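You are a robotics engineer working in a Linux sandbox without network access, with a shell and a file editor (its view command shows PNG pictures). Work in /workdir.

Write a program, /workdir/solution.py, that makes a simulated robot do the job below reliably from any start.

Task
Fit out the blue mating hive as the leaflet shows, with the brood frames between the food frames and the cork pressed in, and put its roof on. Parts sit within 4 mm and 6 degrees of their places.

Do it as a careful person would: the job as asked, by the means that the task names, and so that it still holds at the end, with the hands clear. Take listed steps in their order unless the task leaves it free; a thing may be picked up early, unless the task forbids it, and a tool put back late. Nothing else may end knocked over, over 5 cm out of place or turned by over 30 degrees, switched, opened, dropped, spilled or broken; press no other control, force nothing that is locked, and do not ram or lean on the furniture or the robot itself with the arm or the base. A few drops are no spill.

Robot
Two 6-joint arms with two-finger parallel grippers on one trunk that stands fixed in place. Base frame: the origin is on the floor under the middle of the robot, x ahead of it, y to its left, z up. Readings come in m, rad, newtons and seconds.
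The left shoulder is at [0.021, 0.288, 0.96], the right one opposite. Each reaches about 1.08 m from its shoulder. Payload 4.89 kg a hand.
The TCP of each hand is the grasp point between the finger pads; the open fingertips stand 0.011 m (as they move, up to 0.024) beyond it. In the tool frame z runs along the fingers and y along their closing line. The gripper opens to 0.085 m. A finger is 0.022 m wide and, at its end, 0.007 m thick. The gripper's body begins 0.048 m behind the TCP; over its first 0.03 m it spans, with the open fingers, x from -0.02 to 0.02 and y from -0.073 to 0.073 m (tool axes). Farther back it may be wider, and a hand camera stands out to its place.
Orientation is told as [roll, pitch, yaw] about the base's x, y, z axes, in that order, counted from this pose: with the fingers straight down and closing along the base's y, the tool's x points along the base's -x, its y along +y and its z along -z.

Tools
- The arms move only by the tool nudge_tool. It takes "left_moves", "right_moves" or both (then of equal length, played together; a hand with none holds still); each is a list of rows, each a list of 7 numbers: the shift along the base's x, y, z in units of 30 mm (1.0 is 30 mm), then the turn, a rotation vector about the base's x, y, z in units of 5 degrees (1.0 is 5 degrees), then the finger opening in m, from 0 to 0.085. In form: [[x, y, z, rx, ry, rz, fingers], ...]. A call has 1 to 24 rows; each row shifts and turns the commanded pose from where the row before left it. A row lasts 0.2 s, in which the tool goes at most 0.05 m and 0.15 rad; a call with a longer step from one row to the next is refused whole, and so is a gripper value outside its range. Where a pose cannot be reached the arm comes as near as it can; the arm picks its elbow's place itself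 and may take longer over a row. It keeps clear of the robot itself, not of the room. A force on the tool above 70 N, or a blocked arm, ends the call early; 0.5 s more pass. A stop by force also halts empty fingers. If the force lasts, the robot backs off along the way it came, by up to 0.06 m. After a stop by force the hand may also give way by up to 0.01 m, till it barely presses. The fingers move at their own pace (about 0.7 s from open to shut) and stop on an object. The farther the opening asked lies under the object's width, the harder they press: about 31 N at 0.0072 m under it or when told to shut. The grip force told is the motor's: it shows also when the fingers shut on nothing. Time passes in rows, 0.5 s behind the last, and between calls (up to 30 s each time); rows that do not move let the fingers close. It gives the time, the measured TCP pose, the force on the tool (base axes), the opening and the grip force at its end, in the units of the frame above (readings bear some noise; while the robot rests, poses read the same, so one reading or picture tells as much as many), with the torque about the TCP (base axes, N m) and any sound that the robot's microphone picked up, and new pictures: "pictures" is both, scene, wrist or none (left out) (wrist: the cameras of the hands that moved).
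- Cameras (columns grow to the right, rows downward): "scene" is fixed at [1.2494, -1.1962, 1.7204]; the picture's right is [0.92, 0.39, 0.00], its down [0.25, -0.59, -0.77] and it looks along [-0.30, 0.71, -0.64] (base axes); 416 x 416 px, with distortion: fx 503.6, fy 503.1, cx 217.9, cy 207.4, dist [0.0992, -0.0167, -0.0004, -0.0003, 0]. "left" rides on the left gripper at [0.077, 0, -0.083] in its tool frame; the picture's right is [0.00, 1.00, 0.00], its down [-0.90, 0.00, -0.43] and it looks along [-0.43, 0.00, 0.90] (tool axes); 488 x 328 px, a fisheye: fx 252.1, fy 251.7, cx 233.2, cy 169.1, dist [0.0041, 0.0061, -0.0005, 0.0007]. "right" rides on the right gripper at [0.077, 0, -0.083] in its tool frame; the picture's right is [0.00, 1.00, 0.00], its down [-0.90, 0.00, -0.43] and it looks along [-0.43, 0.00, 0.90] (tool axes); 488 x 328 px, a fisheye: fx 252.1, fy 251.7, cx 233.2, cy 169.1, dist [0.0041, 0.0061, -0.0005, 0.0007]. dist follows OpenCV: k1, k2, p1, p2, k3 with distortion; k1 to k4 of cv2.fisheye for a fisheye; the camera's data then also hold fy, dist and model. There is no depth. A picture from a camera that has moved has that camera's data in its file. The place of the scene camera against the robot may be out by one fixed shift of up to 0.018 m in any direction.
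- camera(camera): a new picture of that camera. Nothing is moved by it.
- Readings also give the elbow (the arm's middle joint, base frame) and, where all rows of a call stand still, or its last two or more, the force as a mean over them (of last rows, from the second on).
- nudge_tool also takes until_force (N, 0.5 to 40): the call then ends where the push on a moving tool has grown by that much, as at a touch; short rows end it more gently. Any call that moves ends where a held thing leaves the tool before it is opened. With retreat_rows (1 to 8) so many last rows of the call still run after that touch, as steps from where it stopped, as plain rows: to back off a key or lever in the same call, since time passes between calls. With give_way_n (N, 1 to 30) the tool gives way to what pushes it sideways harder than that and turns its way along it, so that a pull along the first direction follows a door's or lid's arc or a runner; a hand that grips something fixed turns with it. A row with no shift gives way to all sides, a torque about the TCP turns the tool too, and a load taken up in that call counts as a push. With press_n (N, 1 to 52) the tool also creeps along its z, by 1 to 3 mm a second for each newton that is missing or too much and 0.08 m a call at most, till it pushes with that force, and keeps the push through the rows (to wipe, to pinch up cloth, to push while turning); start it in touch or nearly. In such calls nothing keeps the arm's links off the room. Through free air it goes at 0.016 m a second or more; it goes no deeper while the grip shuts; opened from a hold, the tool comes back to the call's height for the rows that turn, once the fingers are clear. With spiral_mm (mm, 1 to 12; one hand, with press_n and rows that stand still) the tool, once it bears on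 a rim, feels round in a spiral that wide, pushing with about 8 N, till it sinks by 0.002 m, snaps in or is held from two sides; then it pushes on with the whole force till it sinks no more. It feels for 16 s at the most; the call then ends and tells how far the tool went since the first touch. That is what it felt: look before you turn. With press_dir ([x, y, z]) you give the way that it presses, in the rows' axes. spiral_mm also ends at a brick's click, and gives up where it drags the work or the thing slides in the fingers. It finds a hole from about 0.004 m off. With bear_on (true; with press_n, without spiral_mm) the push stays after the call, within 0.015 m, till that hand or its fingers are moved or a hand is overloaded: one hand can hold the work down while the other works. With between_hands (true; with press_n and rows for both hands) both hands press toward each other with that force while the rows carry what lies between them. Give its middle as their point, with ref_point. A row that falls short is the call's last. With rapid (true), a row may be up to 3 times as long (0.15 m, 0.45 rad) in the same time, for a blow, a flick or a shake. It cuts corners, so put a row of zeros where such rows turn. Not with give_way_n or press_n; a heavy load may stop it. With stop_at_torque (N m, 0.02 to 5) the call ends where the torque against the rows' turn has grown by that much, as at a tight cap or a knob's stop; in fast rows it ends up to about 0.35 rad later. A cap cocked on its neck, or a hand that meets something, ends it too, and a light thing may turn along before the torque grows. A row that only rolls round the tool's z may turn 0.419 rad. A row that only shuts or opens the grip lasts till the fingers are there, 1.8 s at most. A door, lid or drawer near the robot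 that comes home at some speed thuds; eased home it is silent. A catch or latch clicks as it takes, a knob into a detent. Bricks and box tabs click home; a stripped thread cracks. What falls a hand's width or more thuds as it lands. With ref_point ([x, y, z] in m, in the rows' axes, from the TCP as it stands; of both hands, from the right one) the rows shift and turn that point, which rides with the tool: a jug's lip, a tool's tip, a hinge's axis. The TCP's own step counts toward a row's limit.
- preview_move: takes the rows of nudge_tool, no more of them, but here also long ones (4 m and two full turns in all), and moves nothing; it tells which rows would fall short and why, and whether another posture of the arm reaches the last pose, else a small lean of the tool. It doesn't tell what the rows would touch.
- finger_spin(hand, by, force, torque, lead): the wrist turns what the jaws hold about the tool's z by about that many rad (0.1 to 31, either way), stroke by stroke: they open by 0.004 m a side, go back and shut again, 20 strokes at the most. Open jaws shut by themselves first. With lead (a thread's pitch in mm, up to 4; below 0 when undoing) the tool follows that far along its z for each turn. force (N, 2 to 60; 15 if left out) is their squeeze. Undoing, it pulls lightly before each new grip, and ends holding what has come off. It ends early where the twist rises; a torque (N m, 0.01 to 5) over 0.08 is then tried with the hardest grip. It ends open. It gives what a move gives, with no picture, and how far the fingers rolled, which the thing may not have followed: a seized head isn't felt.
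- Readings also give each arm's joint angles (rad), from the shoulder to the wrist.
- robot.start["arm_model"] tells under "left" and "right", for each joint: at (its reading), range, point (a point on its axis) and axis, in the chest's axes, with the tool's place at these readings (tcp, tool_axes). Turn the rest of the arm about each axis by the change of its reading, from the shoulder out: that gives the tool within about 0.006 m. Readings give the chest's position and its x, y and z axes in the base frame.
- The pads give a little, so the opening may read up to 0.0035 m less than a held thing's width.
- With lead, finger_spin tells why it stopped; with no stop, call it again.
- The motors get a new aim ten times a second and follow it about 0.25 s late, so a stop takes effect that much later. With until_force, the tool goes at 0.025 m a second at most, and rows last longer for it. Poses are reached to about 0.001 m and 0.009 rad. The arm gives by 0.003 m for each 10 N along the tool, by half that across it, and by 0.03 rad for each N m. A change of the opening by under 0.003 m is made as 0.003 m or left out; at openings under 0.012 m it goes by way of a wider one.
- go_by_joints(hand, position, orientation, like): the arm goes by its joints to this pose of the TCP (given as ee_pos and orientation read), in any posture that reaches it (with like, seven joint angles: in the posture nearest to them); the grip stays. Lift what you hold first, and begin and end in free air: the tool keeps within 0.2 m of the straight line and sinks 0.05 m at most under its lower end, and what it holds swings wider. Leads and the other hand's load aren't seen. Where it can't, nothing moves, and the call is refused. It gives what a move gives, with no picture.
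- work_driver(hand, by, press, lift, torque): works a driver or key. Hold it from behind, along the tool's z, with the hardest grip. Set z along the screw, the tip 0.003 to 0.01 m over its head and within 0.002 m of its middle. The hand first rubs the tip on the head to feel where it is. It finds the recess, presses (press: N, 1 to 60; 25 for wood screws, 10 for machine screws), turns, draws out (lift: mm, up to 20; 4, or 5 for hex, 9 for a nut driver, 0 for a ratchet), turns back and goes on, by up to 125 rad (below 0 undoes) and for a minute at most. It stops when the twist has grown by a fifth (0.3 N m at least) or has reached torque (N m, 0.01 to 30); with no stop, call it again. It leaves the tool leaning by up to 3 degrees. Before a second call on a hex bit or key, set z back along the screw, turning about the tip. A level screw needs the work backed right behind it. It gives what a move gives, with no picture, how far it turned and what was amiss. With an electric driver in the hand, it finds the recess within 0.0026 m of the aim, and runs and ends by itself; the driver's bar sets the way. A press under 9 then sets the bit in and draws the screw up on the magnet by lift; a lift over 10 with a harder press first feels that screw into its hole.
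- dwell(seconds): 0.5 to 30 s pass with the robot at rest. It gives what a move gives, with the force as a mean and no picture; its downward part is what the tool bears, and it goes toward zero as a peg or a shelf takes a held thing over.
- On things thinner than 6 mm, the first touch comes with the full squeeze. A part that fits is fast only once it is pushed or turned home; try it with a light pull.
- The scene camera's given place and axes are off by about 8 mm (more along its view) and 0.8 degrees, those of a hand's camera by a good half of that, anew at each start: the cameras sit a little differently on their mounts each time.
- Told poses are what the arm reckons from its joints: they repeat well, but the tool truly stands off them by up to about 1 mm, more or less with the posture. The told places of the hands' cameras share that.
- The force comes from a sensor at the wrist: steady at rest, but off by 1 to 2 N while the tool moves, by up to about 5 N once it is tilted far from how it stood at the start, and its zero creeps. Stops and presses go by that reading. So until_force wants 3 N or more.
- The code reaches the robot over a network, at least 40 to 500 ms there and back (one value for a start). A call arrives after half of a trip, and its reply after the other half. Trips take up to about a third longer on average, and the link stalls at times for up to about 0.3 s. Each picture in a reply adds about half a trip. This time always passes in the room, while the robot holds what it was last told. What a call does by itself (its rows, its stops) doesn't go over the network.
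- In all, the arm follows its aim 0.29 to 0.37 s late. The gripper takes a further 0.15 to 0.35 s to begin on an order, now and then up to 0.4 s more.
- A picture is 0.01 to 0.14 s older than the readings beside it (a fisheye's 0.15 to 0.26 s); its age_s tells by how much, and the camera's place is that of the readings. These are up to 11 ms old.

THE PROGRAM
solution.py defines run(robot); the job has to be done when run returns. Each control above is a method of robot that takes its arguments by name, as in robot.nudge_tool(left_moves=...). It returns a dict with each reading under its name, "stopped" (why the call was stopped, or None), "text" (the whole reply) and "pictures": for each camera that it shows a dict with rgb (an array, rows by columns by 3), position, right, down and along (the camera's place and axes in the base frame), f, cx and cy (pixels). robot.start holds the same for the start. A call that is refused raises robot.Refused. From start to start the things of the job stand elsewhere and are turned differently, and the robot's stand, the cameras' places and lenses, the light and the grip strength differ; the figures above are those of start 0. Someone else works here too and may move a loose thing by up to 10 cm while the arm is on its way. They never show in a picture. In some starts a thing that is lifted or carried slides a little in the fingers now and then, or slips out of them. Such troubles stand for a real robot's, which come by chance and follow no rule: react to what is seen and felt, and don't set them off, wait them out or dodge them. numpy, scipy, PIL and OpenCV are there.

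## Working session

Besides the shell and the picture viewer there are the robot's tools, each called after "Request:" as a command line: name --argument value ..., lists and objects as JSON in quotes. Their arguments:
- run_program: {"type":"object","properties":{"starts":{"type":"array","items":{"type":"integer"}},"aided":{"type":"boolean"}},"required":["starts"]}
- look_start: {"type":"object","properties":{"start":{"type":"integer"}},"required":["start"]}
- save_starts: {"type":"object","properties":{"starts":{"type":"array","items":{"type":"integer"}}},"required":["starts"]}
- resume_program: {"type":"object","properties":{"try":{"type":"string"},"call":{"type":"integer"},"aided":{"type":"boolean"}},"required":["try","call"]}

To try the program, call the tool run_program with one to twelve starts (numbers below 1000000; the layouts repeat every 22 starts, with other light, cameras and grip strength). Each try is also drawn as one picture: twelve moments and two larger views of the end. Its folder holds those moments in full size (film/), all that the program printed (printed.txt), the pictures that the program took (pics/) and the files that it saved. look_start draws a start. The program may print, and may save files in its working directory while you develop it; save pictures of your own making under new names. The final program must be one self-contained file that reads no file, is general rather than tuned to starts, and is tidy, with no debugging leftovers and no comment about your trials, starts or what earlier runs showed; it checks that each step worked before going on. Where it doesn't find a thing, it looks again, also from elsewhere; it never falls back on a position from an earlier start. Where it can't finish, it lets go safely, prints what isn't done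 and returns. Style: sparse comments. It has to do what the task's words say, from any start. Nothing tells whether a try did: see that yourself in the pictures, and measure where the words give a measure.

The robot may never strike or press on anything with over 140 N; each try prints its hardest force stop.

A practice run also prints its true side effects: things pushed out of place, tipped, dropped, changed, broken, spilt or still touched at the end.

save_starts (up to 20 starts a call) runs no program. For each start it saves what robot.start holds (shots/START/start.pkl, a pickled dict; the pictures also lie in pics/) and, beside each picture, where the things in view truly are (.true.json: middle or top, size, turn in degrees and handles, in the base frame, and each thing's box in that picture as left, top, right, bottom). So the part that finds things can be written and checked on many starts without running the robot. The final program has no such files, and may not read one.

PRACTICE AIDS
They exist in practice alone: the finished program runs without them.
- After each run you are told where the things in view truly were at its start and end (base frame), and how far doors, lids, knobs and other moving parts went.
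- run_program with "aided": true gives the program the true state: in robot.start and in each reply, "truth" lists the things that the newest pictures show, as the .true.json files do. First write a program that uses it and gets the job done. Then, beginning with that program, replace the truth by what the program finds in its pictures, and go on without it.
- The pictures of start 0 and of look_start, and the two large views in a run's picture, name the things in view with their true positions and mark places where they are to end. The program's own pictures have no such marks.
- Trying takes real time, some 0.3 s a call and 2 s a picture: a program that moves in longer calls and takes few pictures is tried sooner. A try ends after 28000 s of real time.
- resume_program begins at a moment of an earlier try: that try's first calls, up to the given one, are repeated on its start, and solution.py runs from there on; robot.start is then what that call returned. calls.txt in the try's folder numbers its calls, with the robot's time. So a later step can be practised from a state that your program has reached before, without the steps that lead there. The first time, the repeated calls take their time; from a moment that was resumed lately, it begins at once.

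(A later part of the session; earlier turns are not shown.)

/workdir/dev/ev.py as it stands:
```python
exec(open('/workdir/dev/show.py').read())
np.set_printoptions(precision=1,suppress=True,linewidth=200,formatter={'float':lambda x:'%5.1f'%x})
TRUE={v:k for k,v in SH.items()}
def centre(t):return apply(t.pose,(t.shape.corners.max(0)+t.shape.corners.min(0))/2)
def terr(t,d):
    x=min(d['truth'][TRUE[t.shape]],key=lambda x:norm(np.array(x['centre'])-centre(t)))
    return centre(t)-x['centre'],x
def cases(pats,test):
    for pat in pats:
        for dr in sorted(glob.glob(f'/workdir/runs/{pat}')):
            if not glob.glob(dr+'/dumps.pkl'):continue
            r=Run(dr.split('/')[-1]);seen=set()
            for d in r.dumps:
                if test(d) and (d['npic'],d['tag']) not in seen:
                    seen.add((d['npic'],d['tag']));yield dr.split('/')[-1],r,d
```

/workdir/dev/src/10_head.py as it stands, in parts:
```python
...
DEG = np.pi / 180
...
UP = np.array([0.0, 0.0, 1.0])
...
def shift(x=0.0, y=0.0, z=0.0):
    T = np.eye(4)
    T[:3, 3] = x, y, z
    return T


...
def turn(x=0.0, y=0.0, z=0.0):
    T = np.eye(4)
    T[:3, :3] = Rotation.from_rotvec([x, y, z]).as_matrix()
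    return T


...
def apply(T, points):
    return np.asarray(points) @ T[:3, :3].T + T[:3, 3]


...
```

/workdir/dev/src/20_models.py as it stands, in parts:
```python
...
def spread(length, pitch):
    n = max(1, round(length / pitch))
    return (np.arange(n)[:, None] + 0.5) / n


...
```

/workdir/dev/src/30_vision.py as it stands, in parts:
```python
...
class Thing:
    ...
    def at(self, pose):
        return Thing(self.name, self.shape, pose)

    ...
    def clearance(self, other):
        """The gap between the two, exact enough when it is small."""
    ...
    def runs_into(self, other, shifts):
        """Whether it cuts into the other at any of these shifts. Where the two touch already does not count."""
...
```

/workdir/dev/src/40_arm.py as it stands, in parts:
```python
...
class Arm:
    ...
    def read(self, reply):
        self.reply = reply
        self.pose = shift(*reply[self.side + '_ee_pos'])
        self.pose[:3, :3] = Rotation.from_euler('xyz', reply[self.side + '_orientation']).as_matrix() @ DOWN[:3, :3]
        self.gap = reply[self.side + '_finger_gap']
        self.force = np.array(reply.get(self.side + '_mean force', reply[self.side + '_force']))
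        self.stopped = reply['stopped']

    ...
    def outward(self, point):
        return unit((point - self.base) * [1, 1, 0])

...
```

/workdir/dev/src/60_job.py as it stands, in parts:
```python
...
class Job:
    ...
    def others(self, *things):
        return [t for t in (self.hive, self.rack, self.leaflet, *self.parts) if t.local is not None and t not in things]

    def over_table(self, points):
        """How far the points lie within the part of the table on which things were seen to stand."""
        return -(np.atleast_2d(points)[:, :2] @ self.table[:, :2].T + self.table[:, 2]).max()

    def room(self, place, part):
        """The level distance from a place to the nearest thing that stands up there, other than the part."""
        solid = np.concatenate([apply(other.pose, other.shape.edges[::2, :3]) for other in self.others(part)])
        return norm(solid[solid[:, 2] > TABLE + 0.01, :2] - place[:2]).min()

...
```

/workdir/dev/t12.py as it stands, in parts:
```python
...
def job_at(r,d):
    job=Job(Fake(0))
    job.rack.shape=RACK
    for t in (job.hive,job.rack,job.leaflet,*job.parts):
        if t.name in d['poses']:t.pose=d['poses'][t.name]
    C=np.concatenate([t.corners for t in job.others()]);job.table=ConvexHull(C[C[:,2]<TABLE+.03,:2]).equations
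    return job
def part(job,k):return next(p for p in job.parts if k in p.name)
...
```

```bash
cd /workdir; sed -n 262,492p dev/src/60_job.py
```

```text
                eye = (T @ self.camera)[:3, 3]
                area = np.maximum((normals * unit(eye - points)).sum(1), 0)
                for other in self.others(self.held):
                    area[other.hides(eye, points)] = 0
                spin = abs(self.arm.posture(T)[1] - self.arm.posture(self.arm.pose)[1])
                rated.append((area.sum() * (1 - 0.04 * spin), T))
        return [T for _, T in sorted(rated, key=first, reverse=True)]

    def leads(self, part):
        """Poses that the part seems to have, from pictures of its last place and then of the table all round."""
        given = []
        for near in [part] * (part.local is not None) + [self.rack, self.hive]:
            sides = [near.pose @ turn(z=k * np.pi / 2) for k in range(4)]
            views = self.look_from(*self.outlooks(part) if near is part else
                                   (self.viewpoint(apply(P, [-0.13, 0, 0]), yaw_of(P), 0.35, -15 * DEG) for P in sides))
            if norm((near.middle - self.rack.middle)[:2]) < 0.15:
                self.follow(self.rack, views)
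            rated = sorted(self.rummage(part, views, near.middle, 0.2 if near is part else 0.35), key=first, reverse=True)
            fresh = ((score, pose) for score, pose, _ in rated if score > self.GLIMPSED
                     and all(score > 1.2 * then or norm(apply(pose, part.shape.middle) - place) > 0.03 for then, place in given))
            for score, pose in itertools.islice(fresh, 2):
                given.append((score, apply(pose, part.shape.middle)))
                yield pose

    def find(self, part, doubt=0):
        """Looks till the part is seen, the more keenly the greater the doubt; gives the pictures that show it."""
        views = [] if part.local is None or doubt else self.look_from(*self.outlooks(part)[:1])
        if views and self.refit(part, views, self.FOUND):
            return views
        found = [(0, None, None, None)]
        for part.pose in self.leads(part):
            views = self.look_from(*self.outlooks(part))
            found += [(*rated, views) for rated in self.rummage(part, views, part.middle, 0.03)]
            if best(found)[0] > self.FOUND + 0.025 * min(doubt, 5):
                break
        score, pose, tumbled, views = best(found)
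        if score < self.GLIMPSED:
            raise Hopeless(f'the {part.name} was not found')
        part.pose, part.tumbled = pose, tumbled
        return views

    # -------- planning a grip

    def clear(self, T, opening, things):
        """Whether there is room for the hand and the wrist at the pose."""
        body = Thing('hand', gripper(round(opening / MM), camera=True), T)
        wrist, _ = self.arm.wrist_joints(T)
        if body.corners[:, 2].min() < TABLE + 0.5 * MM or wrist[:, 2].min() < TABLE + 0.07:
            return False
        return all(body.clearance(thing) > 0.8 * MM and thing.distance(wrist).min() > 0.065 for thing in things)

    def passable(self, T, load=None):
        return self.arm.reaches(T, shift(*steepest(T) * 0.02) @ T, self.raised(T, load))

    def way_out(self, T, opening, things, part=None):
        """A shift from the pose after which the hand, with the part or without, can go straight up; None if there is none."""
        load = apply(inv(T), part.corners) if part else None
        if not (self.passable(T, load) and self.clear(T, opening, things)):
            return None
        for length, angle in [(0.03, 0), *itertools.product((0.06, 0.12), (30, -30, 55, -55, 80, -80))]:
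            way = apply(turn(*T[:3, 1] * angle * DEG), steepest(T) * length)
            path = np.r_[spread(length, 0.008) * way, way + spread(0.12, 0.008) * UP * 0.12]
            if ((not angle or self.passable(shift(*way) @ T, load))
                    and all(self.clear(shift(*step) @ T, opening, things + [part] * bool(part)) for step in path[::2])
                    and not any(part.runs_into(thing, path) for thing in things if part)):
                return way
        return None

    def suits(self, part, plan, pose, opening):
        """Whether the hand, with this grip, can bring the part straight down to the pose."""
        T = pose @ plan.grasp
        return (tilt_of(T @ DOWN) < 62 * DEG and self.passable(T, apply(inv(plan.grasp), part.shape.corners))
                and all(self.clear(shift(*steepest(T) * d) @ T, opening, self.others(part)) for d in (0, 0.015, 0.04, 0.07)))

    def grips(self, part, pose, holds, leans):
        """The grips that can take the part at this pose, the most upright first."""
        roll = self.arm.posture(self.arm.pose)[1]
        options = []
        for hold, lean in itertools.product(holds, leans):
            aim = mm(*hold.point) @ turn(y=hold.tip * DEG) @ hand(hold.yaw * DEG, lean * DEG)
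            pick = pose @ aim
            if tilt_of(pick @ DOWN) < 55 * DEG and abs(pick[2, 1]) < 0.7 and self.arm.reaches(pick, spare=-0.02):
                cost = hold.cost + np.hypot(tilt_of(pick @ DOWN) / DEG, lean) * 1.4 + 0.3 * abs(self.arm.posture(pick)[1] - roll)
                cost += 60 * abs(pick[2, 1]) + 20 * norm((part.base.pose @ part.seat @ aim @ self.camera - self.hive.pose)[:2, 3])
                if part.shape in (LID, HOLDER, CORK):
                    eye = (pick @ self.camera)[:3, 3] + UP * 0.045
                    cost += 60 * sum(t.hides(eye, part.at(pose).corners[::5]).mean() for t in (self.rack, self.hive))
                kind = hold, round(lean / 20)
                options.append((cost + 12 * part.tried[kind], hold, kind, aim))
        for (room, aside), (_, hold, kind, aim) in itertools.product(self.ROOMS, sorted(options, key=first)):
            width, there = hold.width * MM, part.at(pose)
            for depth in range(hold.depth, -2, -2):
                grasp = aim @ mm(aside, 0, depth) @ shift(z=-fingertip(width))
                if self.clear(pose @ grasp, width + 0.004, [there]):
                    way = self.way_out(pose @ grasp, width + room * MM, self.others(part), there)
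                    if way is not None:
                        yield Plan(grasp, width, width + room * MM, kind, way)

    def plan(self, part, pose):
        """A grip that works both at this pose and at the part's seat."""
        grips = self.grips(part, pose, [hold for hold in part.holds if hold.cost < 100], self.LEANS)
        for plan in itertools.islice(grips, 300):
            for seat in part.seats():
                entry = part.base.pose @ part.entry(seat)
                above = self.lifted(entry @ plan.grasp, apply(inv(plan.grasp), part.shape.corners))
                if (part.shape is SLIDE or self.arm.reaches(above)) and self.suits(part, plan, entry, plan.width + 0.004):
                    return plan._replace(seat=seat)
        return None

    # -------- taking and letting go

    def lower(self, distance, step=0.0015):
        """Gently down, till something stops the hand."""
        self.arm.slide(-UP * distance, step=step, until_force=4)

    def reach_in(self, T, way, skim):
        """Goes to the pose against its way out; tells whether it got there. To skim is to feel for the floor and stay just over it."""
        for _ in range(2):
            self.arm.move(shift(*way) @ T, until_force=self.BUMP)
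        self.arm.slide((T - self.arm.pose)[:3, 3], step=0.003, until_force=4)
        if self.arm.stopped and norm((T - self.arm.pose)[:3, 3]) > 0.004:
            return False
        if skim:
            self.lower(0.008)
            self.arm.slide(UP * 0.002)
        return True

    def holding(self, plan):
        return abs(self.arm.gap - plan.width) < 0.004 and self.arm.gap > MM

    def take(self, part, plan, views):
        """Has a close look and grips. A part that is hard to see from close by is taken if it is found there twice."""
        before = part.pose
        part.tried[plan.kind] += 1
        self.travel(shift(*plan.way + UP * 0.015) @ before @ plan.grasp, grip=plan.opening, look=True)
        close = self.view()
        twice = self.doubted is not None and norm((self.doubted - before)[:3, 3]) < 0.003
        if not (self.refit(part, [close]) or twice) or norm((part.pose - before)[:2, 3]) > 0.008:
            self.doubted = before
            raise Trouble(f'the {part.name} is no longer where it was')
        self.refit(part, [*views, close])
        target = part.pose @ plan.grasp
        if there := self.reach_in(target, plan.way, skim=np.ptp(part.corners[:, 2]) < 0.012):
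            self.arm.fingers(max(0.0, plan.width - 0.012))
        if not (there and self.holding(plan)):
            self.arm.fingers(plan.opening)
            self.arm.move(shift(*plan.way) @ target, until_force=self.BUMP)
            raise Trouble(f'the {part.name} was not gripped')
        self.hand.pose, self.source = self.arm.pose, part.pose
        part.home = part.pose if part.home is None else part.home
        part.ride(self.hand)
        part.local, part.level, self.held, self.grip = inv(plan.grasp), None, part, plan
        self.arm.slide(plan.way, step=0.01)

    def check_hold(self, view):
        """Measures how the part sits between the fingers, which leave it free to slide and to swing."""
        part, plan = self.held, self.grip
        if not self.holding(plan):
            raise Trouble(f'the {part.name} left the fingers')
        pivot = plan.grasp @ shift(z=fingertip(plan.width) - 0.005)
        pads, units = self.hand.pose @ inv(plan.grasp) @ pivot, np.repeat([MM, DEG], 3)
        slack = (1.5, 1, 1.2, 0.3, 0.3, 0.01) if part.shape.round else (1.5, 1, 1.2, 1, 0.8, 0.7)
        others = self.others(part)
        before = (departure(inv(pads) @ part.pose @ pivot) / units)[::2]

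        def outline(pose):
            traced = trace(view, part.at(pose), others, 2)
            return 1 + (traced.outline.sum() if traced else 0)

        def rated(x, z, swing):
            found = fit(part.at(pads @ mm(x, 0, z) @ turn(y=swing * DEG) @ inv(pivot)), [view], others, slack, pivot=pivot)
            x, y, z, twist, swing, _ = departure(inv(pads) @ found.pose @ pivot) / units
            slid = min(((x - before[0]) / 4) ** 2 + ((z - before[1]) / 3) ** 2, 0.5 + (x / 4) ** 2 + (z / 3) ** 2)
            likely = (1 - 0.15 * min(1, slid)) * (1 - 0.45 * min(1, (swing / 10) ** 2))
            likely *= np.exp(-(y / 4) ** 2 - (twist / 6) ** 2) * min(1, 1.2 * outline(found.pose) / outline(pads @ inv(pivot)))
            return likely * agreement(found, [view], others), found.pose

        starts = [before, (0, 0, 0), (2.5, 0, 0), (-2.5, 0, 0)]
        starts += [(*pads[2, :3:2] * -sink, 0) for sink in (-3, 4, 8)] + [(0, 0, 5), (0, 0, -5)] * (not part.shape.round)
        score, pose = best(rated(*start) for start in starts)
        if part.tumbled and score < 1.1 * self.FOUND and not part.shape.round:
            starts = itertools.product((-6, -2, 2, 6), (-2, 2, 6, 10), range(-72, 73, 8))
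            score, pose = best([(score, pose), *(rated(*start) for start in starts)])
        if score > self.GLIMPSED:
            part.pose = shift(*self.hand.pose[:3, 0] * part.bevel) @ pose

    def let_go(self):
        self.hand.pose = self.arm.pose
        self.held.ride(None)
        self.held.tumbled, self.held = False, None
        self.arm.fingers(min(max(self.arm.gap, self.grip.width) + 0.007, 0.085))
        self.arm.slide(steepest(self.arm.pose) * 0.05, step=0.015)

    def set_down(self, pose, rest):
        """Lets go of the part at a pose from which it comes to rest; feels for the way in if it is stopped short."""
        part = self.held
        self.travel(self.raised(pose @ inv(part.local)), look=True)
        self.check_hold(self.view())
        T = pose @ inv(part.local)
        self.arm.move(self.raised(T))
        for aside in self.DITHER[:9]:
            if any(aside):
                self.arm.slide(UP * 0.005)
                self.trim(shift(*pose[:2, :2] @ aside * MM, self.arm.pose[2, 3] - T[2, 3]) @ T)
            self.lower(self.arm.pose[2, 3] - T[2, 3] + 0.01, step=0.003)
            if self.arm.pose[2, 3] - T[2, 3] < 0.004:
                break
        self.let_go()
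        part.pose = rest

    def free_hand(self):
        """What is still held goes back to where it was taken from; what has fallen is to be looked for below."""
        part = self.held
        if part:
            self.arm.send([], hold=5)
            if self.holding(self.grip):
                grip = self.grip._replace(grasp=inv(part.local))
                options = self.stagings(part, [grip], itertools.chain([self.source], self.spots(part)), 45 * DEG)
                return self.set_down(*next(options, (grip, self.source, self.source))[1:])
            self.let_go()
            part.pose = part.shape.resting(part.pose, TABLE)

    # -------- making a part easier to take

    def awkwardness(self, part, pose):
        """Grows with the lean that the hand needs, and most if no grip gets the part to its seat."""
        plan = self.plan(part, pose)
        return 2 if plan is None else max(0, tilt_of(plan.grasp @ DOWN) - 36 * DEG)

    def pull_in(self, part):
        """Slides a bulky part that lies flat to where it is easier to take, if there is such a place."""
```

```bash
cd /workdir; cat dev/src/10_head.py dev/src/40_arm.py dev/src/50_parts.py; cat dev/t28.py; cat dev/t12.py
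```

```text
"""Fits out the blue mating hive in the leaflet's order, with the right arm and its hand camera."""
import collections
import contextlib
import copy
import functools
import itertools
import operator

import cv2
import numpy as np
from scipy.spatial import ConvexHull
from scipy.spatial.transform import Rotation

MM = 0.001
DEG = np.pi / 180
TABLE = 0.745
UP = np.array([0.0, 0.0, 1.0])
first = operator.itemgetter(0)


# ---------------------------------------------------------------- poses (4 x 4 matrices)

def shift(x=0.0, y=0.0, z=0.0):
    T = np.eye(4)
    T[:3, 3] = x, y, z
    return T


def mm(x=0.0, y=0.0, z=0.0):
    return shift(x * MM, y * MM, z * MM)


def turn(x=0.0, y=0.0, z=0.0):
    T = np.eye(4)
    T[:3, :3] = Rotation.from_rotvec([x, y, z]).as_matrix()
    return T


def inv(T):
    U = np.eye(4)
    U[:3, :3] = T[:3, :3].T
    U[:3, 3] = -T[:3, :3].T @ T[:3, 3]
    return U


def apply(T, points):
    return np.asarray(points) @ T[:3, :3].T + T[:3, 3]


def rotvec(T):
    return Rotation.from_matrix(T[:3, :3]).as_rotvec()


def yaw_of(T):
    return np.arctan2(T[1, 0] - T[0, 1], T[0, 0] + T[1, 1])


def tilt_of(T):
    return np.arccos(np.clip(T[2, 2], -1, 1))


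def wrap(angle):
    return (angle + np.pi) % (2 * np.pi) - np.pi


def norm(v):
    return np.linalg.norm(v, axis=-1)


def unit(v):
    return v / np.maximum(norm(v), 1e-12)[..., None]


def upright(T, z=TABLE):
    return shift(*T[:2, 3], z) @ turn(z=yaw_of(T))


DOWN = turn(y=np.pi)
FLAT = [shift(z=TABLE)]


def hand(yaw=0.0, lean=0.0):
    """Fingers down, closing along y turned by yaw; a lean swings their tips away from the camera."""
    return turn(z=yaw) @ turn(y=-lean) @ DOWN


class Trouble(Exception):
    """A step did not go as meant, and may be tried again."""


class Hopeless(Exception):
    """Nothing is left to try."""


# ---------------------------------------------------------------- the arm

class Arm:
    ROLL_LIMIT = 170 * DEG
    SPARE = 0.005

    def __init__(self, robot, side):
        self.robot, self.side = robot, side
        model = robot.start['arm_model'][side]
        point, axis = np.array(model['point']), np.array(model['axis'])
        tcp, tool_z = np.array(model['tcp']), np.array(model['tool_axes'][2])
        self.base = point[0] + robot.start['chest position']
        self.offset = (point[5] - point[0]) @ axis[1]
        self.upper = norm(np.cross(point[3] - point[1], axis[1]))
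        self.fore = norm(np.cross(point[4] - point[3], axis[1]))
        self.wrist = abs((point[6] - point[5]) @ axis[5])
        self.tool = (tcp - point[5]) @ tool_z
        self.grip = 0.085
        self.read(robot.start)

    def read(self, reply):
        self.reply = reply
        self.pose = shift(*reply[self.side + '_ee_pos'])
        self.pose[:3, :3] = Rotation.from_euler('xyz', reply[self.side + '_orientation']).as_matrix() @ DOWN[:3, :3]
        self.gap = reply[self.side + '_finger_gap']
        self.force = np.array(reply.get(self.side + '_mean force', reply[self.side + '_force']))
        self.stopped = reply['stopped']

    def wrist_joints(self, T):
        """The middles of the wrist's housings at a tool pose, from the hand inward, and the arm's bearing."""
        last = T[:3, 3] - self.tool * T[:3, 2]
        w = last - self.base
        bearing = np.arctan2(w[1], w[0]) - np.arcsin(np.clip(self.offset / norm(w[:2]), -1, 1))
        side = np.array([-np.sin(bearing), np.cos(bearing), 0])
        middle = last - self.wrist * unit(np.cross(T[:3, 2], side))
        return np.array([last, middle, middle - self.offset * side]), bearing

    def posture(self, T):
        """Spare reach, the wrist's roll and the arm's bearing at a tool pose."""
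        (last, middle, inner), bearing = self.wrist_joints(T)
        roll = np.arctan2(np.cross(middle - last, T[:3, 0]) @ T[:3, 2], (middle - last) @ T[:3, 0])
        return self.upper + self.fore - norm(inner - self.base), roll, bearing

    def reaches(self, *poses, spare=SPARE):
        for T in poses:
            left, roll, _ = self.posture(T)
            cramped = T[0, 3] < 0.25 or norm((self.wrist_joints(T)[0][2] - self.base)[:2]) < 0.2
            if left <= spare or abs(roll) > self.ROLL_LIMIT or cramped:
                return False
        return True

    def outward(self, point):
        return unit((point - self.base) * [1, 1, 0])

    def drawn_in(self, T):
        """The pose moved toward the shoulder as far as it takes to reach it."""
        inward = -self.outward(T[:3, 3])
        while (spare := self.posture(T)[0]) < self.SPARE:
            T = shift(*inward * (self.SPARE - spare + MM)) @ T
        return T

    def heading(self, T):
        """A pose as position, yaw counted within the wrist's range, and swing."""
        _, roll, bearing = self.posture(T)
        yaw = bearing - roll + wrap(yaw_of(T @ DOWN) - bearing + roll)
        return np.r_[T[:3, 3], yaw, rotvec(turn(z=-yaw) @ T @ DOWN)[:2]]

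    def line(self, A, B, step=0.04):
        a, b = self.heading(A), self.heading(B)
        n = max(1, int(np.ceil(max(norm(b[:3] - a[:3]) / step, norm(b[3:] - a[3:]) / 0.13))))
        states = [a + (b - a) * k / n for k in range(1, n + 1)]
        return [shift(*s[:3]) @ turn(z=s[3]) @ turn(s[4], s[5]) @ DOWN for s in states]

    def send(self, steps, hold=0, look=False, **options):
        """Plays (shift, rotation vector) steps; stops at the first call that is cut short."""
        rows = [[*map(float, d / 0.03), *map(float, w / (5 * DEG)), float(self.grip)] for d, w in steps]
        rows += [[0.0] * 6 + [float(self.grip)]] * max(hold, 2 * look)
        for i in range(0, len(rows), 24):
            if look and i + 24 >= len(rows):
                options['pictures'] = 'wrist'
            self.read(self.robot.nudge_tool(**{self.side + '_moves': rows[i:i + 24]}, **options))
            if 'left the tool' in (self.stopped or ''):
                raise Trouble('it slipped out of the fingers')
            if self.stopped:
                break

    def move(self, *poses, grip=None, step=0.04, **options):
        if grip is not None:
            self.grip = grip
        path = [self.pose]
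        for T in poses:
            path += self.line(path[-1], T, step)
        self.send([(B[:3, 3] - A[:3, 3], rotvec(B @ inv(A))) for A, B in zip(path, path[1:])], **options)

    def slide(self, d, step=0.02, **options):
        """A straight shift of the commanded pose."""
        n = max(1, int(np.ceil(norm(d) / step)))
        self.send([(np.asarray(d) / n, np.zeros(3))] * n, **options)

    def fingers(self, grip, **options):
        self.grip = grip
        self.send([], hold=4, **options)


# ---------------------------------------------------------------- the parts

# point: where to grip (mm); yaw: the closing line's turn from the part's y (degrees); width: the part's width there;
# depth: how far the fingertips go beyond the point; cost: how much less it is liked, counted in degrees of lean;
# tip: a further turn about the part's y.
Hold = collections.namedtuple('Hold', 'point yaw width depth cost tip', defaults=[0, 0])
Plan = collections.namedtuple('Plan', 'grasp width opening kind way seat', defaults=[None])


class Part(Thing):
    """A part with its seat on a base.

    mouth: the height (mm) for the last look before it goes in. leeway: how high (mm) it may stop and still be in.
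    tolerance: how far (mm) its worst corner may be seen from its place.
    turns: the ways round that it fits. rests: how it can lie on a table. sway: how far (degrees) it may stand askew.
    bevel: how much farther (mm) from the camera its rounded edges make it look in the hand.
    """

    def __init__(self, name, shape, base, seat, holds, mouth, leeway=3, tolerance=4.5, turns=(0, 180),
                 rests=(np.eye(4),), sway=1, bevel=0):
        super().__init__(name, shape)
        self.base, self.seat, self.holds, self.rests, self.sway = base, seat, holds, rests, sway
        self.mouth, self.leeway, self.tolerance, self.bevel = mouth * MM, leeway * MM, tolerance * MM, bevel * MM
        self.spins = [turn(z=angle * DEG) for angle in (range(0, 360, 15) if shape.round else turns)]
        self.home, self.tumbled, self.tried = None, False, collections.Counter()

    def seats(self):
        return [self.seat @ spin for spin in self.spins]

    def entry(self, seat):
        """Where the part is let go. The slide goes part way into its guides, leaning off the wall."""
        return seat @ mm(0, 1, 24) @ turn(x=4 * DEG) if self.shape is SLIDE else seat

    def nearest_seat(self):
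        """The way to sit that is most like its present pose, in the base frame."""
        pose = inv(self.base.pose) @ self.pose
        seats = [self.seat @ turn(z=yaw_of(pose))] if self.shape.round else self.seats()
        return self.base.pose @ min(seats, key=lambda seat: norm(rotvec(inv(seat) @ pose)))

    def miss(self):
        """How far its worst corner is from where it belongs."""
        return norm(self.corners - apply(self.nearest_seat(), self.shape.corners)).max()


def kit(hive):
    """The parts in the leaflet's order. The hive's entrance is at its -y side."""
    def either_way(point, yaw, *rest):
        return [Hold(point, yaw, *rest), Hold(point, yaw + 180, *rest)]

    def all_round(point, *rest):
        return [Hold(point, yaw, *rest) for yaw in range(0, 360, 15)]

    def spare(points, yaw, width, depth, tip=0):
        return [hold for point in points for hold in either_way(point, yaw, width, depth, 100, tip)]

    def frame(name, shape, x, handle=12, bar=20, body=16):
        holds = either_way((0, 0, 17), 0, 30, 7) + either_way((0, 0, 17), 90, handle, 6, 80)
        holds += spare([(0, y, 5) for y in (-55, -32, 32, 55)], 90, bar, 8) + spare([(0, -59, 4), (0, 59, 4)], 90, 8, 6, tip=90)
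        holds += spare([(0, -44, -40), (0, 44, -40), (0, 0, -71)], 90, body, 12)
        return Part(name, shape, hive, mm(x, 0, LEDGE), holds, mouth=37, rests=[turn(y=s * np.pi / 2) for s in BOTH], bevel=0.6)

    slide_holds = [Hold((0, -7, 59), 90, 28, 6), Hold((0, -7, 59), 270, 28, 6, 40), *either_way((0, -7, 52), 90, 28, 0, 60)]
    slide_holds += spare([(0, 0, 58), (-14, 0, 25), (14, 0, 25), (0, 0, 8)], 0, 4, 8)
    feeder_holds = either_way((17.5, 0, 1), 90, 3, 8) + either_way((-17.5, 0, 1), 90, 3, 8)
    feeder_holds += spare([(0, -51, 3), (0, 51, 3)], 0, 16, 4) + spare([(0, y, z) for y in (-36, 0, 36) for z in (-52, -2)], 90, 38, 8)
    lid_holds = either_way((0, 0, 11), 0, 26, 6) + either_way((0, 0, 11), 90, 12, 6, 30) + spare([(0, y, -2) for y in (-36, 0, 36)], 90, 38, 8)
    feeder = Part('feeder', FEEDER, hive, mm(-69.6, 0, LEDGE), feeder_holds, mouth=37)
    cover = Part('inner cover', COVER, hive, mm(0, 0, RIM), either_way((0, 0, 14), 0, 14, 5) + either_way((0, 0, 14), 90, 44, 5, 8),
                 mouth=12, leeway=2, turns=(0,), sway=2, bevel=0.6)
    return [
        Part('entrance slide', SLIDE, hive, mm(0, -68.6, 10), slide_holds, mouth=14, leeway=5, turns=(0,),
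             rests=[np.eye(4), turn(x=-np.pi / 2)]),
        feeder,
        Part('feeder lid', LID, feeder, mm(0, 0, 8), lid_holds, mouth=14, leeway=1.8, tolerance=3, sway=8),
        frame('queen excluder', EXCLUDER, -42.8, handle=8, bar=8, body=4),
        frame('first brood frame', BROOD, 10.2),
        frame('second brood frame', BROOD, 41.2),
        frame('first food frame', FOOD, -20.8),
        frame('second food frame', FOOD, 72.1),
        cover,
        Part('queen cell holder', HOLDER, cover, mm(56.2, 32, 7), all_round((0, 0, 6), 20, 4) + all_round((0, 0, -12), 11, 4, 100),
             mouth=28, leeway=5, rests=[np.eye(4), turn(y=74 * DEG)], bevel=0.6),
        Part('cork', CORK, cover, mm(-60, 0, 7), all_round((0, 0, 6), 30, 4) + all_round((0, 0, -10), 20, 8, 100),
             mouth=15, leeway=5.5, tolerance=5.5, rests=[np.eye(4), turn(y=53 * DEG)]),
        Part('roof', ROOF, cover, mm(0, 0, -10), either_way((0, 0, 48), 0, 14, 7) + either_way((0, 0, 48), 90, 58, 7, 8),
             mouth=30, leeway=8, tolerance=8, sway=2),
    ]
# top view of a dump with hand
__name__='x';exec(open('/workdir/dev/t12.py').read())
ims=[]
for a in sys.argv[1:]:
    n,c,k=a.split(':');r=Run(n);d=r.get(int(c),'found');job=job_at(r,d);p=part(job,k)
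    im=np.full((480,480,3),255,np.uint8);o=p.middle
    for t in job.others():
        P=apply(t.pose,t.shape.edges[:,:3])
        for x,y,z in P:
            u,v=int(240-(y-o[1])*1200),int(240-(x-o[0])*1200)
            cv2.circle(im,(u,v),1,(0,0,255) if t is p else (200,0,0) if z>TABLE+.05 else (0,160,0),-1)
    W=list(job.ways(p));print(a,len(W),np.round(np.array(W)[:,:2]*1000).tolist()[:12] if W else '')
    for w in W:cv2.line(im,(240,240),(int(240-w[1]*1200),int(240-w[0]*1200)),(0,0,0),1)
    job.travel=lambda *a,**k:None;job.arm.send=lambda *a,**k:None
    P0=p.pose
    for w in W[:12]:
        p.pose=P0
        if job.drag(p,w):print('drag ok',w*1000);break
    ims.append(im)
tile(ims,3)
exec(open('/workdir/dev/ev.py').read())
import time
class Fake:
    def __init__(s,n):s.start=pickle.load(open(f'/workdir/shots/{n}/start.pkl','rb'))
def job_at(r,d):
    job=Job(Fake(0))
    job.rack.shape=RACK
    for t in (job.hive,job.rack,job.leaflet,*job.parts):
        if t.name in d['poses']:t.pose=d['poses'][t.name]
    C=np.concatenate([t.corners for t in job.others()]);job.table=ConvexHull(C[C[:,2]<TABLE+.03,:2]).equations
    return job
def part(job,k):return next(p for p in job.parts if k in p.name)
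if __name__=='__main__':
    r=Run('021_start1');d=r.get(241);job=job_at(r,d);c=part(job,'cork')
    t=time.time();pl=job.plan(c,c.pose);print(pl and tilt_of(pl.grasp@DOWN)/DEG,time.time()-t)
    V=[r.view(r.get(k)) for k in (293,294,295,296)];d=r.get(295);job=job_at(r,d);c=part(job,'cork')
    for rad in (0.03,0.2):
        t=time.time();R=job.rummage(c,V,c.middle,rad);print(time.time()-t)
        for s,P,tum in R[:4]:print('%.2f'%s,tum,terr(c.at(P),d)[0]*1000,tilt_of(P)/DEG)
def last_views(r,d,n):
    V=[]
    for k in range(d['npic']-n+1,d['npic']+1):V.append(view_of(r.pics[k][0],d['mount'].copy(),round(d['gap']*1000)))
    return V
```

```bash
cd /workdir; cat dev/src/20_models.py; sed -n 1,110p dev/src/30_vision.py
```

```text
# ---------------------------------------------------------------- shapes (given in mm)

def box(x0, x1, y0, y1, z0, z1, colour):
    outline = np.array([[x0, y0], [x1, y0], [x1, y1], [x0, y1]], float)
    return np.c_[outline, [z0] * 4] * MM, np.c_[outline, [z1] * 4] * MM, colour


def block(width, length, z0, z1, colour, x=0, y=0):
    return box(x - width / 2, x + width / 2, y - length / 2, y + length / 2, z0, z1, colour)


def cone(d0, d1, z0, z1, colour, x=0, y=0, sides=24):
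    angle = np.arange(sides) * 2 * np.pi / sides
    ring = np.c_[np.cos(angle), np.sin(angle)] / (1 + np.cos(np.pi / sides))
    return (np.c_[ring * d0 + [x, y], [z0] * sides] * MM, np.c_[ring * d1 + [x, y], [z1] * sides] * MM, colour)


def spread(length, pitch):
    n = max(1, round(length / pitch))
    return (np.arange(n)[:, None] + 0.5) / n


class Shape:
    """Convex solids, with points on their edges and faces. Holes are (x, y, z, diameter) in a top face."""

    def __init__(self, solids, holes=(), pitch=3.0, round_=False):
        self.round = round_
        self.pitch = pitch = pitch * MM
        planes, edges, skin = [], [], []
        for low, high, colour in solids:
            low2, high2 = np.roll(low, -1, 0), np.roll(high, -1, 0)
            sides = unit(np.cross(low2 - low, high - low))
            planes.append(np.r_[np.c_[sides, (sides * low).sum(1)], [[0, 0, -1, -low[0, 2]], [0, 0, 1, high[0, 2]]]])
            code = list(COLOURS).index(colour)
            faces = [(a, b, d, c, n) for a, b, c, d, n in zip(low, low2, high2, high, sides)]
            for ring, n in ((low, -UP), (high, UP)):
                middle = ring.mean(0)
                faces += ([(*ring[[0, 1, 3, 2]], n)] if len(ring) == 4 else
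                          [(middle, middle, a, b, n) for a, b in zip(ring, np.roll(ring, -1, 0))])
            for a, b, c, d, n in faces:
                for t in spread(norm(c - a), 2 * pitch):
                    p, q = a + t * (c - a), b + t * (d - b)
                    skin += [[*point, *n, code] for point in p + spread(norm(q - p), 2 * pitch) * (q - p)]
            for i, n in enumerate(sides):
                for a, b, m in ((low[i], low2[i], -UP), (high[i], high2[i], UP), (low[i], high[i], sides[i - 1])):
                    edges += [[*p, *unit(b - a), *n, *m, code] for p in a + spread(norm(b - a), pitch) * (b - a)]
        most = max(map(len, planes))
        self.planes = np.array([np.resize(p, (most, 4)) for p in planes])
        self.corners = np.concatenate([np.r_[low, high] for low, high, _ in solids])
        self.middle = (self.corners.min(0) + self.corners.max(0)) / 2

        edges, skin = np.array(edges), np.array(skin)
        n, m = edges[:, 6:9], edges[:, 9:12]
        buried = np.any([self.distance(edges[:, :3] + 0.2 * MM * unit(d)) < 0 for d in (n + m, n - m, m - n)], 0)
        edges, skin = edges[~buried], skin[self.distance(skin[:, :3] + 0.2 * MM * skin[:, 3:6]) > 0]
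        for x, y, z, diameter in holes:
            middle = np.array([x, y, z]) * MM
            out = np.array([[np.cos(a), np.sin(a), 0] for a in np.arange(24) * np.pi / 12])
            edges = np.r_[edges, [[*(middle + r * diameter * MM / 2), *np.cross(UP, r), *-r, *UP, code] for r in out]]
            skin = skin[norm((skin[:, :3] - middle)[:, :2]) > diameter * MM / 2 + pitch]
        self.edges, self.skin = edges, skin

    def distance(self, points):
        """Distance from the solids, never overstated; below zero inside."""
        return (np.tensordot(points, self.planes[..., :3], (-1, -1)) - self.planes[..., 3]).max(-1).min(-1)

    def gap(self, points):
        """The least distance of the points, if it is under 0.02."""
        near = ((points > self.corners.min(0) - 0.02) & (points < self.corners.max(0) + 0.02)).all(1)
        return self.distance(points[near]).min(initial=0.02)

    def hides(self, eye, points):
        """Which points lie behind the solids as seen from the eye."""
        room = self.planes[..., 3] - self.planes[..., :3] @ eye
        rate = np.tensordot(points - eye, self.planes[..., :3], (-1, -1))
        reach = room / np.where(rate == 0, 1e-12, rate)
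        enter = np.where(rate < 0, reach, 0).max(-1)
        leave = np.where(rate >= 0, reach, 1).min(-1)
        return ((leave - enter) * norm(points - eye)[:, None] > 0.3 * MM).any(-1)

    def from_above(self, up):
        """Some of the face points and outline points that show from this direction."""
        rises = np.sort([self.edges[:, 6:9] @ up, self.edges[:, 9:12] @ up], 0)
        skin = self.skin[self.skin[:, 3:6] @ up > 0.4]
        edges = self.edges[(rises[1] > 0.1) & (rises[0] < 0.1) & (abs(self.edges[:, 3:6] @ up) < 0.8)]
        return [np.random.default_rng(0).permutation(marks[~self.hides(up * 10, marks[:, :3])])[:60] for marks in (skin, edges)]

    def resting(self, T, height):
        """The pose moved up or down till the shape's lowest corner is at this height."""
        return shift(z=height - apply(T, self.corners)[:, 2].min()) @ T


# Ranges of hue (degrees) and saturation, and how much the colour pales in glare.
COLOURS = {'blue': (198, 222, 0.22, 1, 0), 'green': (105, 150, 0.28, 1, 1), 'yellow': (34, 53, 0.52, 1, 0),
           'brown': (12, 22, 0.38, 0.8, 0), 'orange': (15, 26, 0.62, 1, 1), 'red': (-5, 9, 0.48, 1, 0),
           'wood': (29, 38, 0.27, 0.5, 0.5), 'cork': (28, 37, 0.35, 0.6, 0.2), 'comb': (15, 70, 0, 1, 0),
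           'grey': (0, 360, 0, 0.3, 0)}

BOARD, RIM, LEDGE, RAIL = 8, 128, 98, 94
RACK_SLOTS = (-102.5, -63.5, -24.5, 14.5, 49.5, 95.5)
BOTH = (-1, 1)


def frame_shape(colour):
    return Shape([block(20, 118, 0, 8, colour), block(11.6, 29.4, 8, 25, colour), block(13.5, 82, -68, 0, 'comb'),
                  block(16, 82, -74, -68, 'comb')] + [block(16, 6, -74, 0, 'comb', y=43.7 * s) for s in BOTH])


HIVE = Shape([block(10, 132, 0, RIM, 'blue', x=97 * s) for s in BOTH]
             + [block(184, 6, 0, RIM, 'blue', y=63 * s) for s in BOTH]
             + [block(184, 10, 0, LEDGE, 'blue', y=55 * s) for s in BOTH]
             + [block(184, 100, 0, 10, 'blue'), block(80, 26, 0, 8, 'blue', y=-79)]
             + [block(6, 5.5, 8, 42, 'grey', x=24 * s, y=-68.75) for s in BOTH]
             + [block(12, 3, 8, 42, 'grey', x=21 * s, y=-73) for s in BOTH]
             + [box(x0, x1, 55 * s - 5, 55 * s + 5, LEDGE, 105, 'grey') for s in BOTH for x0, x1 in
                ((-92, -80), (-58, -48.5), (-37, -32.5), (-9.7, -1.5), (21.2, 29.5), (52, 60.5), (82.6, 92))], pitch=4)
RACK = Shape([block(248, 250, 0, BOARD, 'grey'), block(30, 20, BOARD, 20, 'grey', x=-21.5, y=-85),
              block(25, 25, BOARD, 28, 'grey', x=-88, y=-102)]
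             + [block(248, 13, 85, 100, 'grey', y=y) for y in (-1.5, 110.5)]
             + [block(10, 10, BOARD, 85, 'grey', x=119 * s, y=y) for s in BOTH for y in (-1.5, 110.5)], pitch=6)
LOADED_RACK = Shape([block(248, 250, 0, BOARD, 'grey'), block(38, 92, 34, 102, 'green', x=RACK_SLOTS[-1], y=54.5)]
                    + [block(20, 118, RAIL, 102, colour, x=x, y=54.5)
                       for x, colour in zip(RACK_SLOTS, ('yellow', 'yellow', 'brown', 'brown'))], pitch=6)
LEAFLET = Shape([(block(420, 3, 0, 0, 'grey')[0], block(420, 3, 265, 265, 'grey', y=135)[0], 'grey')], pitch=8)
SLIDE = Shape([block(40.2, 4, 0, 50, 'orange'), block(28, 4, 50, 66, 'orange')], pitch=1.5)
FEEDER = Shape([block(3, 92, -60, 8, 'green', x=17.5 * s) for s in BOTH]
               + [block(32, 3, -60, 8, 'green', y=44.5 * s) for s in BOTH]
               + [block(20, 13, 0, 8, 'green', y=52.5 * s) for s in BOTH] + [block(32, 86, -60, -57, 'green')])
LID = Shape([block(38, 92, 0, 3, 'green'), block(12, 26, 3, 18, 'green'), block(30, 84, -5, 0, 'green')], pitch=2)
EXCLUDER = Shape([block(8.4, 118, 0, 8, 'grey'), block(8.4, 30, 8, 25, 'grey'), block(4.4, 95, -80, 0, 'grey')])
BROOD = frame_shape('brown')
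FOOD = frame_shape('yellow')
COVER = Shape([block(204, 132, 0, 7, 'wood'), block(182, 118, -4, 0, 'wood'), block(43.5, 13.4, 7, 21, 'wood')],
              holes=[(-60, 0, 7, 22), (56.2, 32, 7, 12)], pitch=4)
HOLDER = Shape([cone(19.5, 19.5, 0, 11, 'red'), cone(11, 11, -15, 0, 'red'), cone(6.6, 11, -21, -15, 'red')],
               pitch=1.5, round_=True)
CORK = Shape([cone(29.8, 29.8, 0, 11, 'cork'), cone(18, 22, -8, 0, 'cork')], pitch=1.5, round_=True)
ROOF = Shape([block(223, 151, 0, 38, 'grey'), block(58, 14, 38, 58, 'wood')], pitch=4)
BULKY = (COVER, ROOF)


# ---------------------------------------------------------------- seeing

def fingertip(gap):
    """How far the fingertips stand beyond the TCP."""
    return np.sqrt(0.05715 ** 2 - (gap / 2 - 0.005) ** 2) - 0.0325


@functools.cache
def gripper(gap_mm, camera=False):
    """The hand in the tool frame."""
    half, tip = gap_mm / 2, fingertip(gap_mm * MM) / MM
    solids = [block(40, 80, -95, -48, 'grey'), block(76, 80, -200, -95, 'grey')]
    solids += [box(60, 100, -22, 22, -115, -78, 'grey')] * camera
    for s in BOTH:
        solids += [block(22, 7, tip - 7, tip, 'grey', y=s * (half + 3.5)),
                   block(22, 13, tip - 37, tip - 7, 'grey', y=s * (half + 6.5)),
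                   block(28, 34, tip - 62, tip - 37, 'grey', y=s * (half + 14)),
                   block(38, half + 30, -90, tip - 62, 'grey', y=s * (half / 2 + 28))]
    return Shape(solids, pitch=4)


class Thing:
    """A shape at a pose. It moves along with what it rides on. Its level is its height if it is known to sit flat."""

    def __init__(self, name, shape, pose=None, level=None):
        self.name, self.shape, self.local, self.level, self.carrier = name, shape, pose, level, None

    @property
    def pose(self):
        return self.carrier.pose @ self.local if self.carrier else self.local

    @pose.setter
    def pose(self, T):
        self.local = inv(self.carrier.pose) @ T if self.carrier else T

    @property
    def corners(self):
        return apply(self.pose, self.shape.corners)

    @property
    def middle(self):
        return apply(self.pose, self.shape.middle)

    def ride(self, carrier):
        pose, self.carrier = self.pose, carrier
        self.pose = pose

    def at(self, pose):
        return Thing(self.name, self.shape, pose)

    def hides(self, eye, points):
        local = inv(self.pose)
        return self.shape.hides(apply(local, eye), apply(local, points))

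    def distance(self, points):
        return self.shape.distance(apply(inv(self.pose), points))

    def clearance(self, other):
        """The gap between the two, exact enough when it is small."""
        a, b = self.corners, other.corners
        apart = np.maximum(a.min(0) - b.max(0), b.min(0) - a.max(0)).max()
        if apart > 0.02:
            return apart
        T = inv(other.pose) @ self.pose
        return min(other.shape.gap(apply(T, self.shape.edges[:, :3])), self.shape.gap(apply(inv(T), other.shape.edges[:, :3])))

    def runs_into(self, other, shifts):
        """Whether it cuts into the other at any of these shifts. Where the two touch already does not count."""
        for a, b, sign, touching in ((self, other, 1, MM), (other, self, -1, 5 * MM)):
            points = apply(inv(b.pose) @ a.pose, a.shape.edges[::2, :3])
            points = points[b.shape.distance(points) > touching]
            if b.shape.gap((points + (sign * shifts @ b.pose[:3, :3])[:, None]).reshape(-1, 3)) < -1.5 * MM:
                return True
        return False


class View:
    """A picture. The mount, which may be shared and changed, corrects the camera's told place."""

    def __init__(self, picture, mount=None, hands=()):
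        self.rgb = np.asarray(picture['rgb'], np.float32)
        self.lens = picture
        self.told = shift(*picture['position'])
        self.told[:3, :3] = Rotation.from_matrix(np.transpose([picture[k] for k in ('right', 'down', 'along')])).as_matrix()
        self.mount = np.eye(4) if mount is None else mount
        self.hands = list(hands)
        hue, saturation, value = cv2.split(cv2.cvtColor(cv2.GaussianBlur(self.rgb, (0, 0), 0.6), cv2.COLOR_RGB2HSV))
        glare = np.clip((value - 195) / 45, 0, 1)
        likeness = []
        for h0, h1, s0, s1, pales in COLOURS.values():
            h1, s0 = h1 + 22 * pales * glare, s0 * (1 - 0.55 * pales * glare)
            off_hue = np.maximum(abs((hue - (h0 + h1) / 2 + 180) % 360 - 180) - (h1 - h0) / 2, 0)
            off_saturation = np.maximum(np.maximum(s0 - saturation, saturation - s1), 0)
            likeness.append(np.exp(-(off_hue / (3 + 0.12 * (h1 - h0))) ** 2 - (off_saturation / 0.08) ** 2))
        dark, blown = (80 - value) / 70, (np.median(self.rgb, -1) - 225) / 35
        self.likeness = np.maximum(likeness, np.clip(np.maximum(dark, blown), 0, 0.6)).astype(np.float32)

    @property
    def pose(self):
        return self.told @ self.mount

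    def moved(self, T):
        """The same camera and hand after a motion, to foresee what it will show."""
        view = copy.copy(self)
        view.told, view.hands = T @ self.told, [thing.at(T @ thing.pose) for thing in self.hands]
        return view

    def project(self, points):
```

```bash
cd /workdir; cat > dev/t29.py <<'E'
__name__='x';exec(open('/workdir/dev/t12.py').read())
for a in sys.argv[1:]:
    n,c,k=a.split(':');r=Run(n);d=r.get(int(c),'found');job=job_at(r,d);p=part(job,k)
    print(a,'over',job.over_table(p.middle),p.middle,[(o.name,round(p.clearance(o)*1000,1)) for o in job.others(p) if p.clearance(o)<.02])
    inward=-job.arm.outward(p.middle)
    for L in (.04,.09):
      for ang in range(-160,181,20):
        way=apply(turn(z=ang*DEG),inward*L)
        path=spread(L,.008)*way+UP*.002
        hit=[o.name for o in job.others(p) if p.runs_into(o,path)]
        if not hit:print(L,ang,'over %.3f'%job.over_table(p.middle+way),'room %.3f'%job.room(p.middle+way,p), 'cl %.3f'%min(p.at(shift(*way+UP*.004)@p.pose).clearance(o) for o in job.others(p)))
E
timeout 300 python3 dev/t29.py 037_start193:253:"second food" 029_start146:44:slide 2>&1 | tail -40; ls runs | tail -15
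```

```text
037_start193:253:second food over 0.19998048854551737 [  0.7  -0.1   0.8] [('hive', np.float64(5.2)), ('rack', np.float64(-0.0)), ('second brood frame', np.float64(19.4))]
029_start146:44:slide over 0.09926037295804002 [  0.6  -0.2   0.8] [('rack', np.float64(-0.9)), ('feeder lid', np.float64(13.9)), ('second brood frame', np.float64(19.1))]
0.04 -160 over 0.139 room 0.003 cl -0.001
0.04 -140 over 0.136 room 0.006 cl 0.002
0.04 -120 over 0.128 room 0.002 cl 0.002
0.04 -100 over 0.116 room 0.010 cl 0.003
0.04 -80 over 0.103 room 0.024 cl 0.003
0.04 -60 over 0.089 room 0.030 cl 0.002
0.04 40 over 0.063 room 0.033 cl -0.002
0.04 60 over 0.071 room 0.029 cl -0.001
0.04 120 over 0.109 room 0.022 cl -0.001
0.04 140 over 0.122 room 0.009 cl -0.001
0.04 160 over 0.132 room 0.002 cl -0.002
0.04 180 over 0.138 room 0.002 cl -0.002
0.09 -160 over 0.106 room 0.002 cl -0.001
0.09 -140 over 0.104 room 0.002 cl 0.002
0.09 -120 over 0.090 room 0.007 cl 0.002
0.09 -100 over 0.074 room 0.001 cl 0.002
0.09 -80 over 0.069 room 0.016 cl -0.001
0.09 40 over 0.017 room 0.054 cl 0.003
0.09 160 over 0.141 room 0.008 cl -0.002
0.09 180 over 0.119 room 0.004 cl -0.002
032_start186
032_start187
032_start188
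032_start189
032_start190
036_start188
036_start191
037_start192
037_start193
037_start194
037_start195
037_start196
037_start197
037_start198
037_start199
```

```bash
cd /workdir; sed -e 's/range(-160,181,20)/range(-175,181,5)/' dev/t29.py > /tmp/t29b.py; timeout 300 python3 /tmp/t29b.py 037_start193:253:"second food" 2>&1 | tail -40; timeout 100 python3 dev/t28.py 037_start193:253:"second food"
```

```text
037_start193:253:second food over 0.19998048854551737 [  0.7  -0.1   0.8] [('hive', np.float64(5.2)), ('rack', np.float64(-0.0)), ('second brood frame', np.float64(19.4))]
037_start193:253:second food 0 
```

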